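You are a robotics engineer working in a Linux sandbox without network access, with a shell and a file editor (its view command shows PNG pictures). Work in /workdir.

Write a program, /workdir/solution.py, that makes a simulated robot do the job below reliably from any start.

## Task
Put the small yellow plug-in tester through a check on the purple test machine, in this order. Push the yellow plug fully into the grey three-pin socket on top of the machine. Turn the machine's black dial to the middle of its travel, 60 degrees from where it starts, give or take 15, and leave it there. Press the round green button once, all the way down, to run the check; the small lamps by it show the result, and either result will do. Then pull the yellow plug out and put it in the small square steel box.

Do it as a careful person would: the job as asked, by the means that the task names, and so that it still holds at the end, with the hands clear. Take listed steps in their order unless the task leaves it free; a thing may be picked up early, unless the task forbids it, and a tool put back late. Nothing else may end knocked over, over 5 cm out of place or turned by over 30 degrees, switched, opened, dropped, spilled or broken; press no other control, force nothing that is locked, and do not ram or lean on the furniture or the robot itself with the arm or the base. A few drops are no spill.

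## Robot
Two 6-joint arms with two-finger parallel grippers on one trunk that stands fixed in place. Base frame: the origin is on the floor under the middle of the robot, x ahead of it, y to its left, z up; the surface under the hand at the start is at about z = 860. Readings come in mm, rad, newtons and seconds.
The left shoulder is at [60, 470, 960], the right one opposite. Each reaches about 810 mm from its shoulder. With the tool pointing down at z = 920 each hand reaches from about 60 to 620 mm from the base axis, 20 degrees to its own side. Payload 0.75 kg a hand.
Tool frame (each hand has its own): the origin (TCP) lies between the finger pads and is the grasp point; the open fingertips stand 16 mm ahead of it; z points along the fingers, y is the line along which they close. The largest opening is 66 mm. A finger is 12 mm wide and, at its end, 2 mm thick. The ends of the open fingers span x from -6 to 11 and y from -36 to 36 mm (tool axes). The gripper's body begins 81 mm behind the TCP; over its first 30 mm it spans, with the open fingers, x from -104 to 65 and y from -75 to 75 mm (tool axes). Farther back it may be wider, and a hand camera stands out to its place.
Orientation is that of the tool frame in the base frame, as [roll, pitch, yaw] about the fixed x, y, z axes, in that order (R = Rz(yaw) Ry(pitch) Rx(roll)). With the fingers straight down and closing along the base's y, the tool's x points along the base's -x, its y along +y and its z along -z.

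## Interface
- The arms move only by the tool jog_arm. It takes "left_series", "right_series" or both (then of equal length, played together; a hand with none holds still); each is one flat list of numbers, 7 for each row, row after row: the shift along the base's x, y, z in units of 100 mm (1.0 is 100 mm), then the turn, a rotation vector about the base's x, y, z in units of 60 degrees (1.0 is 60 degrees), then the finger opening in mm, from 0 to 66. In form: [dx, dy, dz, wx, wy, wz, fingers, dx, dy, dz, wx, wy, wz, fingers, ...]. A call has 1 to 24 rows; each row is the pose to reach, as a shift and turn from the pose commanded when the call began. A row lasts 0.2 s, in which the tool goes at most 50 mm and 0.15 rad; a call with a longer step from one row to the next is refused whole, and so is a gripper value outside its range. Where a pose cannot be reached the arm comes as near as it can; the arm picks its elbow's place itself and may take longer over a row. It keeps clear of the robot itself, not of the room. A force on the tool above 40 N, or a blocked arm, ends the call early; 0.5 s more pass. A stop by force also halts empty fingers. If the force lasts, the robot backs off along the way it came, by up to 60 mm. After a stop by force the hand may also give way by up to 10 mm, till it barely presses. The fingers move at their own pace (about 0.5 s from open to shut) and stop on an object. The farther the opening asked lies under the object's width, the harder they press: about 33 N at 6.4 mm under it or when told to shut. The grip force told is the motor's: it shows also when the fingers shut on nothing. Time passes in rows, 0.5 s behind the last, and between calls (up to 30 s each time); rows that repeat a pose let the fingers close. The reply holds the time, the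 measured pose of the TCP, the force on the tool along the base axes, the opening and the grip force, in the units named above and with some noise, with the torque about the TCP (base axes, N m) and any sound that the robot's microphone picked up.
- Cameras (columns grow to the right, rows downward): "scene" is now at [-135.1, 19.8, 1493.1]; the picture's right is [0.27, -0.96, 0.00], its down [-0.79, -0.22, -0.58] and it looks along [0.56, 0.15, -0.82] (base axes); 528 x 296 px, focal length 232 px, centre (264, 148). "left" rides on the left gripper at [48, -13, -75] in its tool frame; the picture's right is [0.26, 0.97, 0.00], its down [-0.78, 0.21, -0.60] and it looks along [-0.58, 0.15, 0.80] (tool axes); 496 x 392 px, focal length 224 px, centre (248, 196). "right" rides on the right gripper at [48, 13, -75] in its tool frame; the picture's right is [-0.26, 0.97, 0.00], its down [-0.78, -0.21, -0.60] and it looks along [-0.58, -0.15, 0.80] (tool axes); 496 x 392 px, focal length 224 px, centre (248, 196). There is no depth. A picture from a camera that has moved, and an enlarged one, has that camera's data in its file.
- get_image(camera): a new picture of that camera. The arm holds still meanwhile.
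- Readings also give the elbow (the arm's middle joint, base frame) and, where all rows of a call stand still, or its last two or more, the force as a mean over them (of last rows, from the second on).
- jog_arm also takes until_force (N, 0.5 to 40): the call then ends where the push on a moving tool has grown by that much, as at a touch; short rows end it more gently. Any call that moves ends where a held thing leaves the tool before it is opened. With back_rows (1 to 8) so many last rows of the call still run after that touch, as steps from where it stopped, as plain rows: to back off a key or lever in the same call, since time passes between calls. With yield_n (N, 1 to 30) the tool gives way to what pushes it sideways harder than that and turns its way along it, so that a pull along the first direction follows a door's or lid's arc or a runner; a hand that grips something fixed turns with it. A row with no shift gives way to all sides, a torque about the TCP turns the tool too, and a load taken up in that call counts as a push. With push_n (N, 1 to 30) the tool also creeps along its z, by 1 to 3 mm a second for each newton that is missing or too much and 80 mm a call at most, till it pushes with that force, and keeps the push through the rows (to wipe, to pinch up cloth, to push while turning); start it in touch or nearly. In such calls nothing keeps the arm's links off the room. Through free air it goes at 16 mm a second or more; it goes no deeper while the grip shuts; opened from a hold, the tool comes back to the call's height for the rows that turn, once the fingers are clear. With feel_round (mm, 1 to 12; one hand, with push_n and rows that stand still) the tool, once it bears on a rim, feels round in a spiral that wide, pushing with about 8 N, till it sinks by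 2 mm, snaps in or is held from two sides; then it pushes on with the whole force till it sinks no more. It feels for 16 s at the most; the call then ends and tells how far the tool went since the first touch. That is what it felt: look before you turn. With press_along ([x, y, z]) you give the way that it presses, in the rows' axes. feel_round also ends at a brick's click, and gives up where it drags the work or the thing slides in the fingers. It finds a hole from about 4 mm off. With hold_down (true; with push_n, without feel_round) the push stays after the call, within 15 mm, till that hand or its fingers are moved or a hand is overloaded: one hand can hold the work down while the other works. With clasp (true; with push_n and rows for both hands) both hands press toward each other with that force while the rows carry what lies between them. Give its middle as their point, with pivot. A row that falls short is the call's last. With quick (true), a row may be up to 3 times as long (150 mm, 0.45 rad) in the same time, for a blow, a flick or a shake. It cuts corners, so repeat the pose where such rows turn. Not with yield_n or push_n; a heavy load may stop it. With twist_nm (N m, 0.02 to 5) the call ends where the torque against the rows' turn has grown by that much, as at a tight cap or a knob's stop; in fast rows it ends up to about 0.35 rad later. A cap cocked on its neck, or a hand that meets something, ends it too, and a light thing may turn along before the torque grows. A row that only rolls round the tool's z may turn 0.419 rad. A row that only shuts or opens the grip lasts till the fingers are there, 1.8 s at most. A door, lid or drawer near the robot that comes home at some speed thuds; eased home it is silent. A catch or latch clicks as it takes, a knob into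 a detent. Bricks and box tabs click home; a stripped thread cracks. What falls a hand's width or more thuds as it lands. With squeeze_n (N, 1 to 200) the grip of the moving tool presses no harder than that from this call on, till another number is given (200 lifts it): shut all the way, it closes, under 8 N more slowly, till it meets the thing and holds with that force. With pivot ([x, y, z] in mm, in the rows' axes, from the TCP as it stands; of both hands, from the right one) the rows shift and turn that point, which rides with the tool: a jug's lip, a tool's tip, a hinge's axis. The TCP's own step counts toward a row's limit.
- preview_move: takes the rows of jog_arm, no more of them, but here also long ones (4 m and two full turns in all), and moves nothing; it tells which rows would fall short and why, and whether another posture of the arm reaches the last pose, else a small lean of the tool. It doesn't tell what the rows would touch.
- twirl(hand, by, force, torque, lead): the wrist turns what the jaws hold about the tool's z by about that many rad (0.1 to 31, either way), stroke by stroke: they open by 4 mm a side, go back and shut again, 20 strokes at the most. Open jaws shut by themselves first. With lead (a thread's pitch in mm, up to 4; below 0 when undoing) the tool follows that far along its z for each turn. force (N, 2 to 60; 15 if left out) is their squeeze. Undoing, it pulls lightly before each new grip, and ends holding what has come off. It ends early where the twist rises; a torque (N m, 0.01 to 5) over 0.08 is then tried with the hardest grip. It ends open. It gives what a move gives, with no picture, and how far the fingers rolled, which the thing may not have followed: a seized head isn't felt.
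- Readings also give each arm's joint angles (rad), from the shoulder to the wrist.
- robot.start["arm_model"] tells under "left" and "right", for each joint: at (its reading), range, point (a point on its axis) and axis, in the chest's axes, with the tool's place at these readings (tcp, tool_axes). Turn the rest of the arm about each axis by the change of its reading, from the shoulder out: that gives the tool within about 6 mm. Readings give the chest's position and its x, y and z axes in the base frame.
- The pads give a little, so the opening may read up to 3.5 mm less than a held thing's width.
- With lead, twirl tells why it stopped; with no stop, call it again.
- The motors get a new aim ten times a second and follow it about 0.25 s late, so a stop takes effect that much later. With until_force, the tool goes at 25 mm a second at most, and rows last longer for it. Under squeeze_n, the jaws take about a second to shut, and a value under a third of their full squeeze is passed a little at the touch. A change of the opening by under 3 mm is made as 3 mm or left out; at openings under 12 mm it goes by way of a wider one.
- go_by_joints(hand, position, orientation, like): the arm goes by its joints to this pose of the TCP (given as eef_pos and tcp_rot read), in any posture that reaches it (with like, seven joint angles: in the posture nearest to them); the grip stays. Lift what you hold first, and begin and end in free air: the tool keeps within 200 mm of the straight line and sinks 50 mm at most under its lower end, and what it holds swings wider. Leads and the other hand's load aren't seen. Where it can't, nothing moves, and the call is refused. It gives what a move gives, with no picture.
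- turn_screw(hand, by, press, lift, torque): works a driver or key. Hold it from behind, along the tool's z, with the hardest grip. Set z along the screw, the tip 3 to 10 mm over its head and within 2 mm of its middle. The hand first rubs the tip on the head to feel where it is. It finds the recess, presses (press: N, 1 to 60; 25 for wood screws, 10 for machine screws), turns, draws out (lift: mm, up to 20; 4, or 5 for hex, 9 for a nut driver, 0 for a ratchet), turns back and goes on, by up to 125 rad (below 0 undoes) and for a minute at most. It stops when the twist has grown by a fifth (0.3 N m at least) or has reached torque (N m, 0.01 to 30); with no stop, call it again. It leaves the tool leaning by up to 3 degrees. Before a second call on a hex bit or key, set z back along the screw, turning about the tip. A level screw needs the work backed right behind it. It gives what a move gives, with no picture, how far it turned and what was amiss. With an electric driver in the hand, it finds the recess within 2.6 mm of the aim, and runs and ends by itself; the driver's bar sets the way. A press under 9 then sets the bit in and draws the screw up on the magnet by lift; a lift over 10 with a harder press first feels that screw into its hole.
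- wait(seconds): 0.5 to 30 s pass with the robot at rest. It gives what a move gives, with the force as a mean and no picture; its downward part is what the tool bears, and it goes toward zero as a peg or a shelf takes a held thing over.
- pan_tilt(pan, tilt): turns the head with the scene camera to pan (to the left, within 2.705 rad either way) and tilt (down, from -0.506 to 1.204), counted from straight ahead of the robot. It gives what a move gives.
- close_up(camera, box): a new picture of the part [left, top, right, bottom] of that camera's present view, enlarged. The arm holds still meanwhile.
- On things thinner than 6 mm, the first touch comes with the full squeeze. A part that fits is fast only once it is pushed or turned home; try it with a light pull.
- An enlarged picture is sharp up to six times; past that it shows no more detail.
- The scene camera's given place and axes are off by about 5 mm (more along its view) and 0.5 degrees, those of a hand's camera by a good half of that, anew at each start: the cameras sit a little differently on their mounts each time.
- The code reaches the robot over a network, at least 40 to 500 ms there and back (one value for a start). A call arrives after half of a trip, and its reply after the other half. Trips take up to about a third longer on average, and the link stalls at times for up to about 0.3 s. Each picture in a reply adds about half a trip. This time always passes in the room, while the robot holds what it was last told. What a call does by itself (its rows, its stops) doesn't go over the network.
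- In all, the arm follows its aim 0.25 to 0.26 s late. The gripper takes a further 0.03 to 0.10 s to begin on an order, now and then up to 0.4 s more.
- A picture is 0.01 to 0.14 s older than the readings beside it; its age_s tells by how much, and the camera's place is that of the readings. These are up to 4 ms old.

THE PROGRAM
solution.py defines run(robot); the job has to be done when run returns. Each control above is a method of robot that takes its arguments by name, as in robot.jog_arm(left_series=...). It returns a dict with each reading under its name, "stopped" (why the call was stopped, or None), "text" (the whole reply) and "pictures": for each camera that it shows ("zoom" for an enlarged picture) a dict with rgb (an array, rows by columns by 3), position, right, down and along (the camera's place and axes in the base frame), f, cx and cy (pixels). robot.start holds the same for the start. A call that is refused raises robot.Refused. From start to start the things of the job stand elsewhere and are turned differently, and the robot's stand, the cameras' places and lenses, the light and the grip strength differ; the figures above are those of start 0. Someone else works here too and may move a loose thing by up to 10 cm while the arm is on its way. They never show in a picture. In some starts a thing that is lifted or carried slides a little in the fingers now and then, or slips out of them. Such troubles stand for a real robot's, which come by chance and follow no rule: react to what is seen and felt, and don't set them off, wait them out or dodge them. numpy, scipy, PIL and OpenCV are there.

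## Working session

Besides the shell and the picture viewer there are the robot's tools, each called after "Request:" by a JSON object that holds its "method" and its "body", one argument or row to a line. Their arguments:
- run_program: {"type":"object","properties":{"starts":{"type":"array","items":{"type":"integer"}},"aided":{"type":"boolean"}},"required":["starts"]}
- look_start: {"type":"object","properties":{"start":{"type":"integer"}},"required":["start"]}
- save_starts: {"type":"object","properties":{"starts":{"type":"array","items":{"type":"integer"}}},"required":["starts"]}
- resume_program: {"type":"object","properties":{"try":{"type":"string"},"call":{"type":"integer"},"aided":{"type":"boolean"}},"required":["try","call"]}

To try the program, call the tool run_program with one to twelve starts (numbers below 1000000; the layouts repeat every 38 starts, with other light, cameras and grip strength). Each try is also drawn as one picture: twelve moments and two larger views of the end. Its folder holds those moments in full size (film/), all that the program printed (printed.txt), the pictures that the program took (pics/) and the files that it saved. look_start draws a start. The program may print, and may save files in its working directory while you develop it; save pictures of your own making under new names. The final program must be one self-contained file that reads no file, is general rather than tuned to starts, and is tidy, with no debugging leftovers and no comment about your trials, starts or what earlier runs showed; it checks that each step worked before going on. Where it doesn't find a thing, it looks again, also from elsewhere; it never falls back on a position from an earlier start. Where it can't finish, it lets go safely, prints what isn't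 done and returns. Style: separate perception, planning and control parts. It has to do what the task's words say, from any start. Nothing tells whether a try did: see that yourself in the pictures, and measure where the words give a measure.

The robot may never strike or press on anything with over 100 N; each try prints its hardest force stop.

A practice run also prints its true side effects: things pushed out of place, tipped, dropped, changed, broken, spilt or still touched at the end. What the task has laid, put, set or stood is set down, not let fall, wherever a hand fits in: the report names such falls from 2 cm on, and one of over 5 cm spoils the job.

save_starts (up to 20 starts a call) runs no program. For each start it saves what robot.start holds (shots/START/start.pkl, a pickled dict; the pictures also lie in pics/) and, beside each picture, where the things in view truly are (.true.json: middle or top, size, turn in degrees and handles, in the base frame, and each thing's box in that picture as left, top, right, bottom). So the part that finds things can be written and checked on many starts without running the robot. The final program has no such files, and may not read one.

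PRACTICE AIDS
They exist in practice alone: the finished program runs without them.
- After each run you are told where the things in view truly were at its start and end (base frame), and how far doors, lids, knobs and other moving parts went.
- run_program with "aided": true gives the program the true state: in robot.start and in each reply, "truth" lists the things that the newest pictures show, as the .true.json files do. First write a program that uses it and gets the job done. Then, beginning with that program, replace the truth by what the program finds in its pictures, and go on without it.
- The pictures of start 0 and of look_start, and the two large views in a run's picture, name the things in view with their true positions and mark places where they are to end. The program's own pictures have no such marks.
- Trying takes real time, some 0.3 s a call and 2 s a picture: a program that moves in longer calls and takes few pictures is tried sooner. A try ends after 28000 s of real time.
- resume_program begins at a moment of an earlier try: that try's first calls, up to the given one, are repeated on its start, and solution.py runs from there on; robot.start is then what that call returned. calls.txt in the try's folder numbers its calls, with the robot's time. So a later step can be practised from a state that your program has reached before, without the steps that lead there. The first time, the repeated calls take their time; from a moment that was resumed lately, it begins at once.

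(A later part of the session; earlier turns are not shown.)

View /workdir/tmp/check054.png

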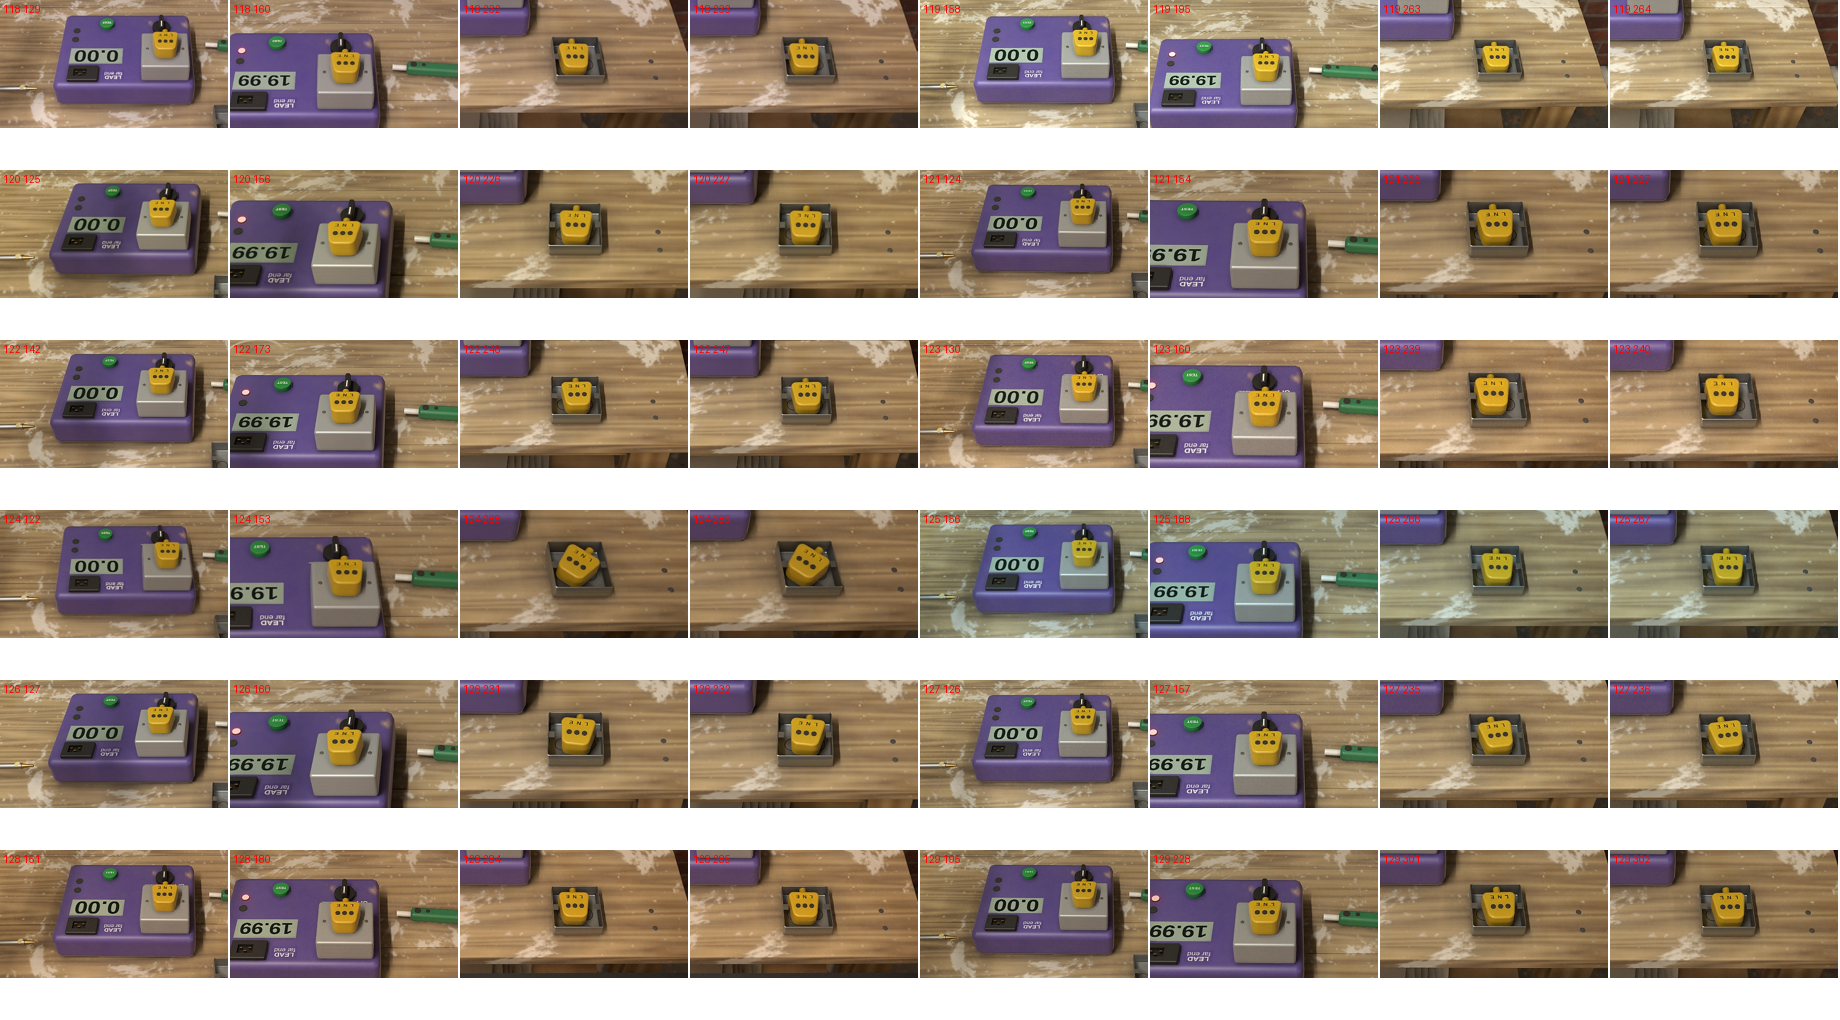

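View /workdir/runs/054_start129/film.png

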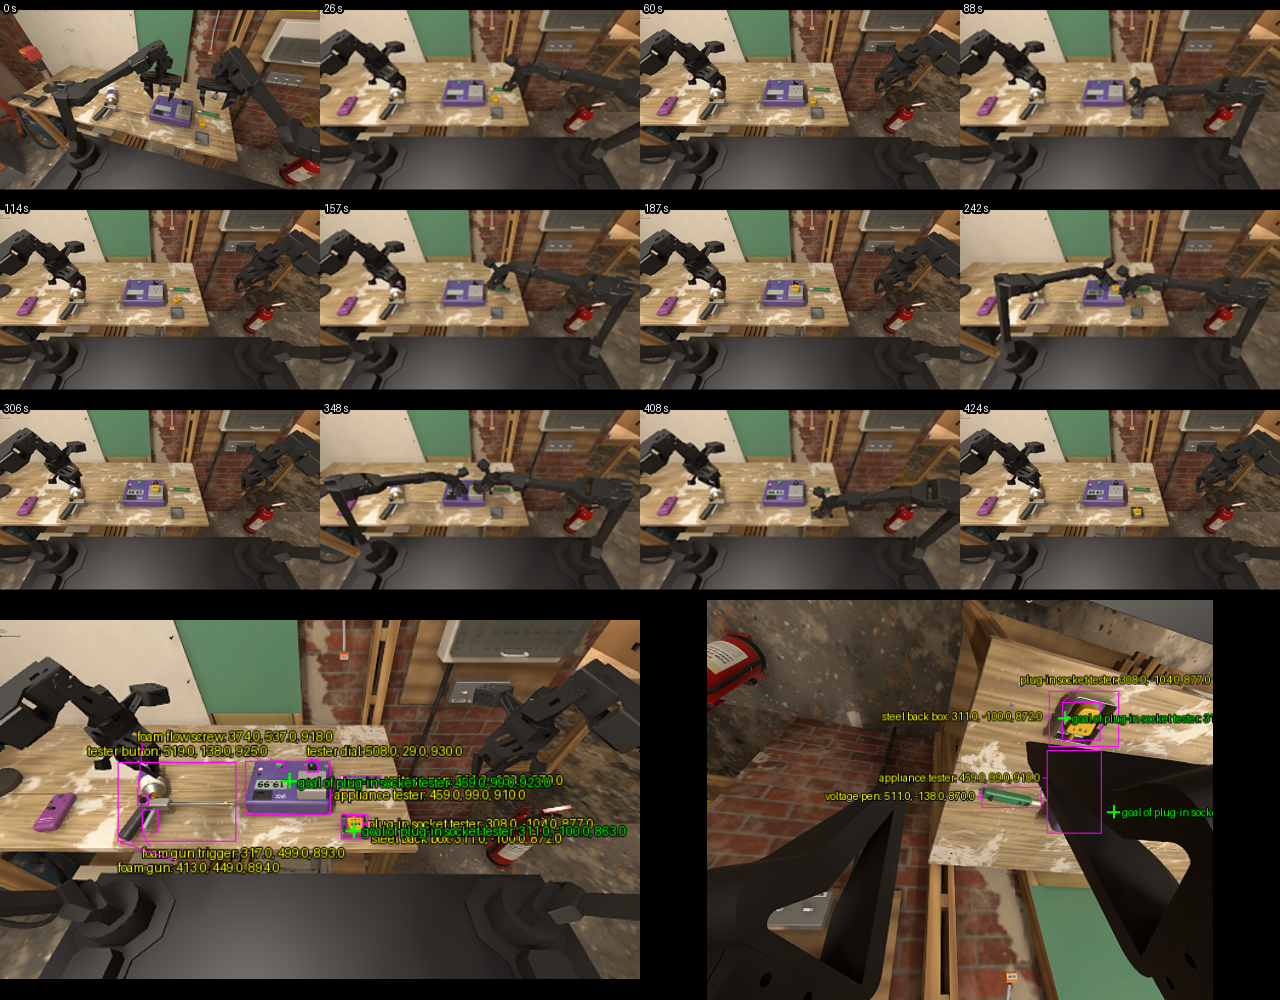

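View /workdir/runs/054_start124/film.png

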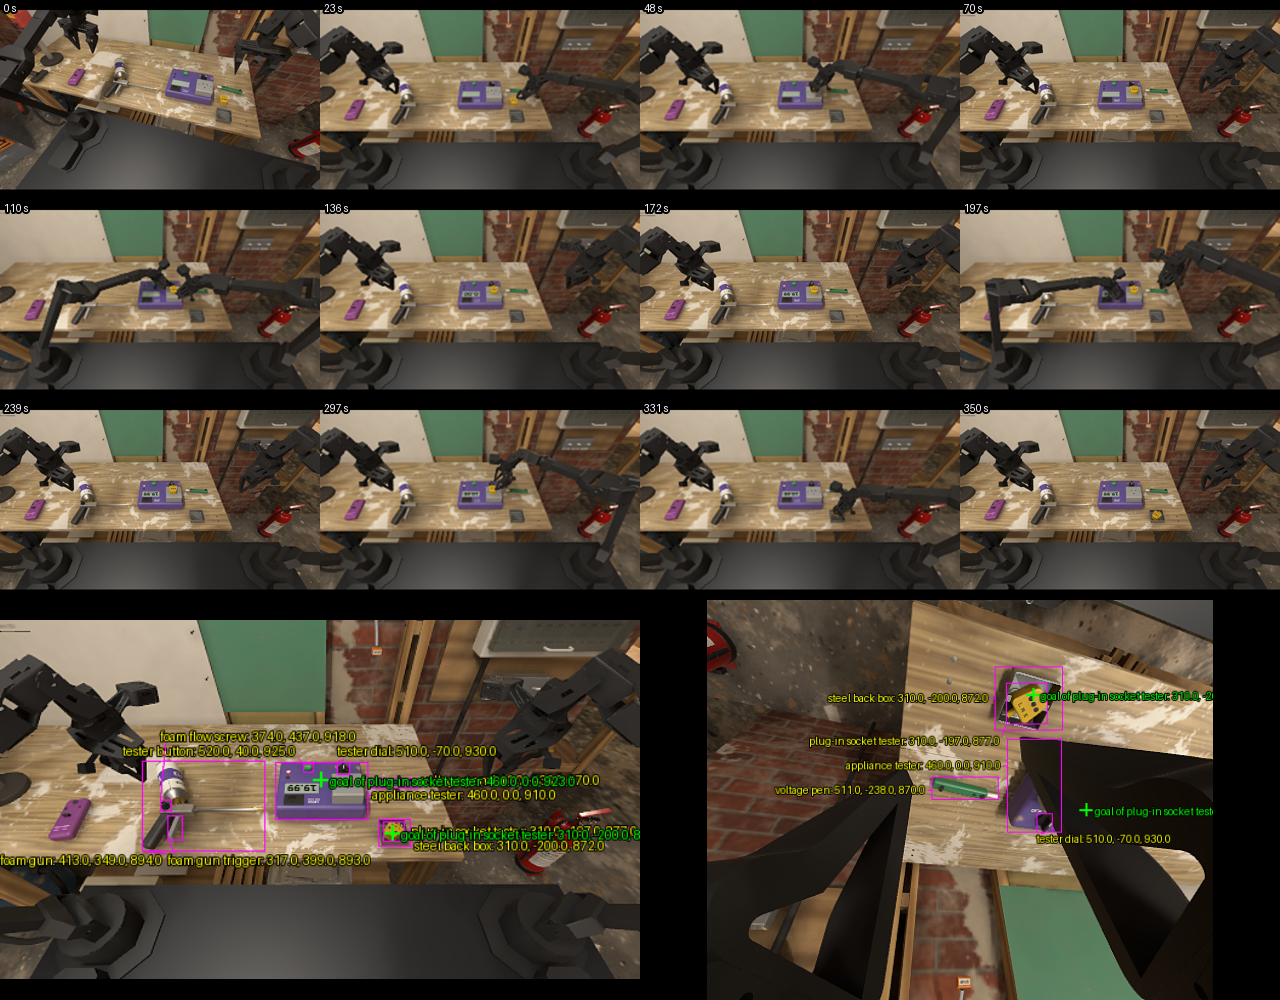

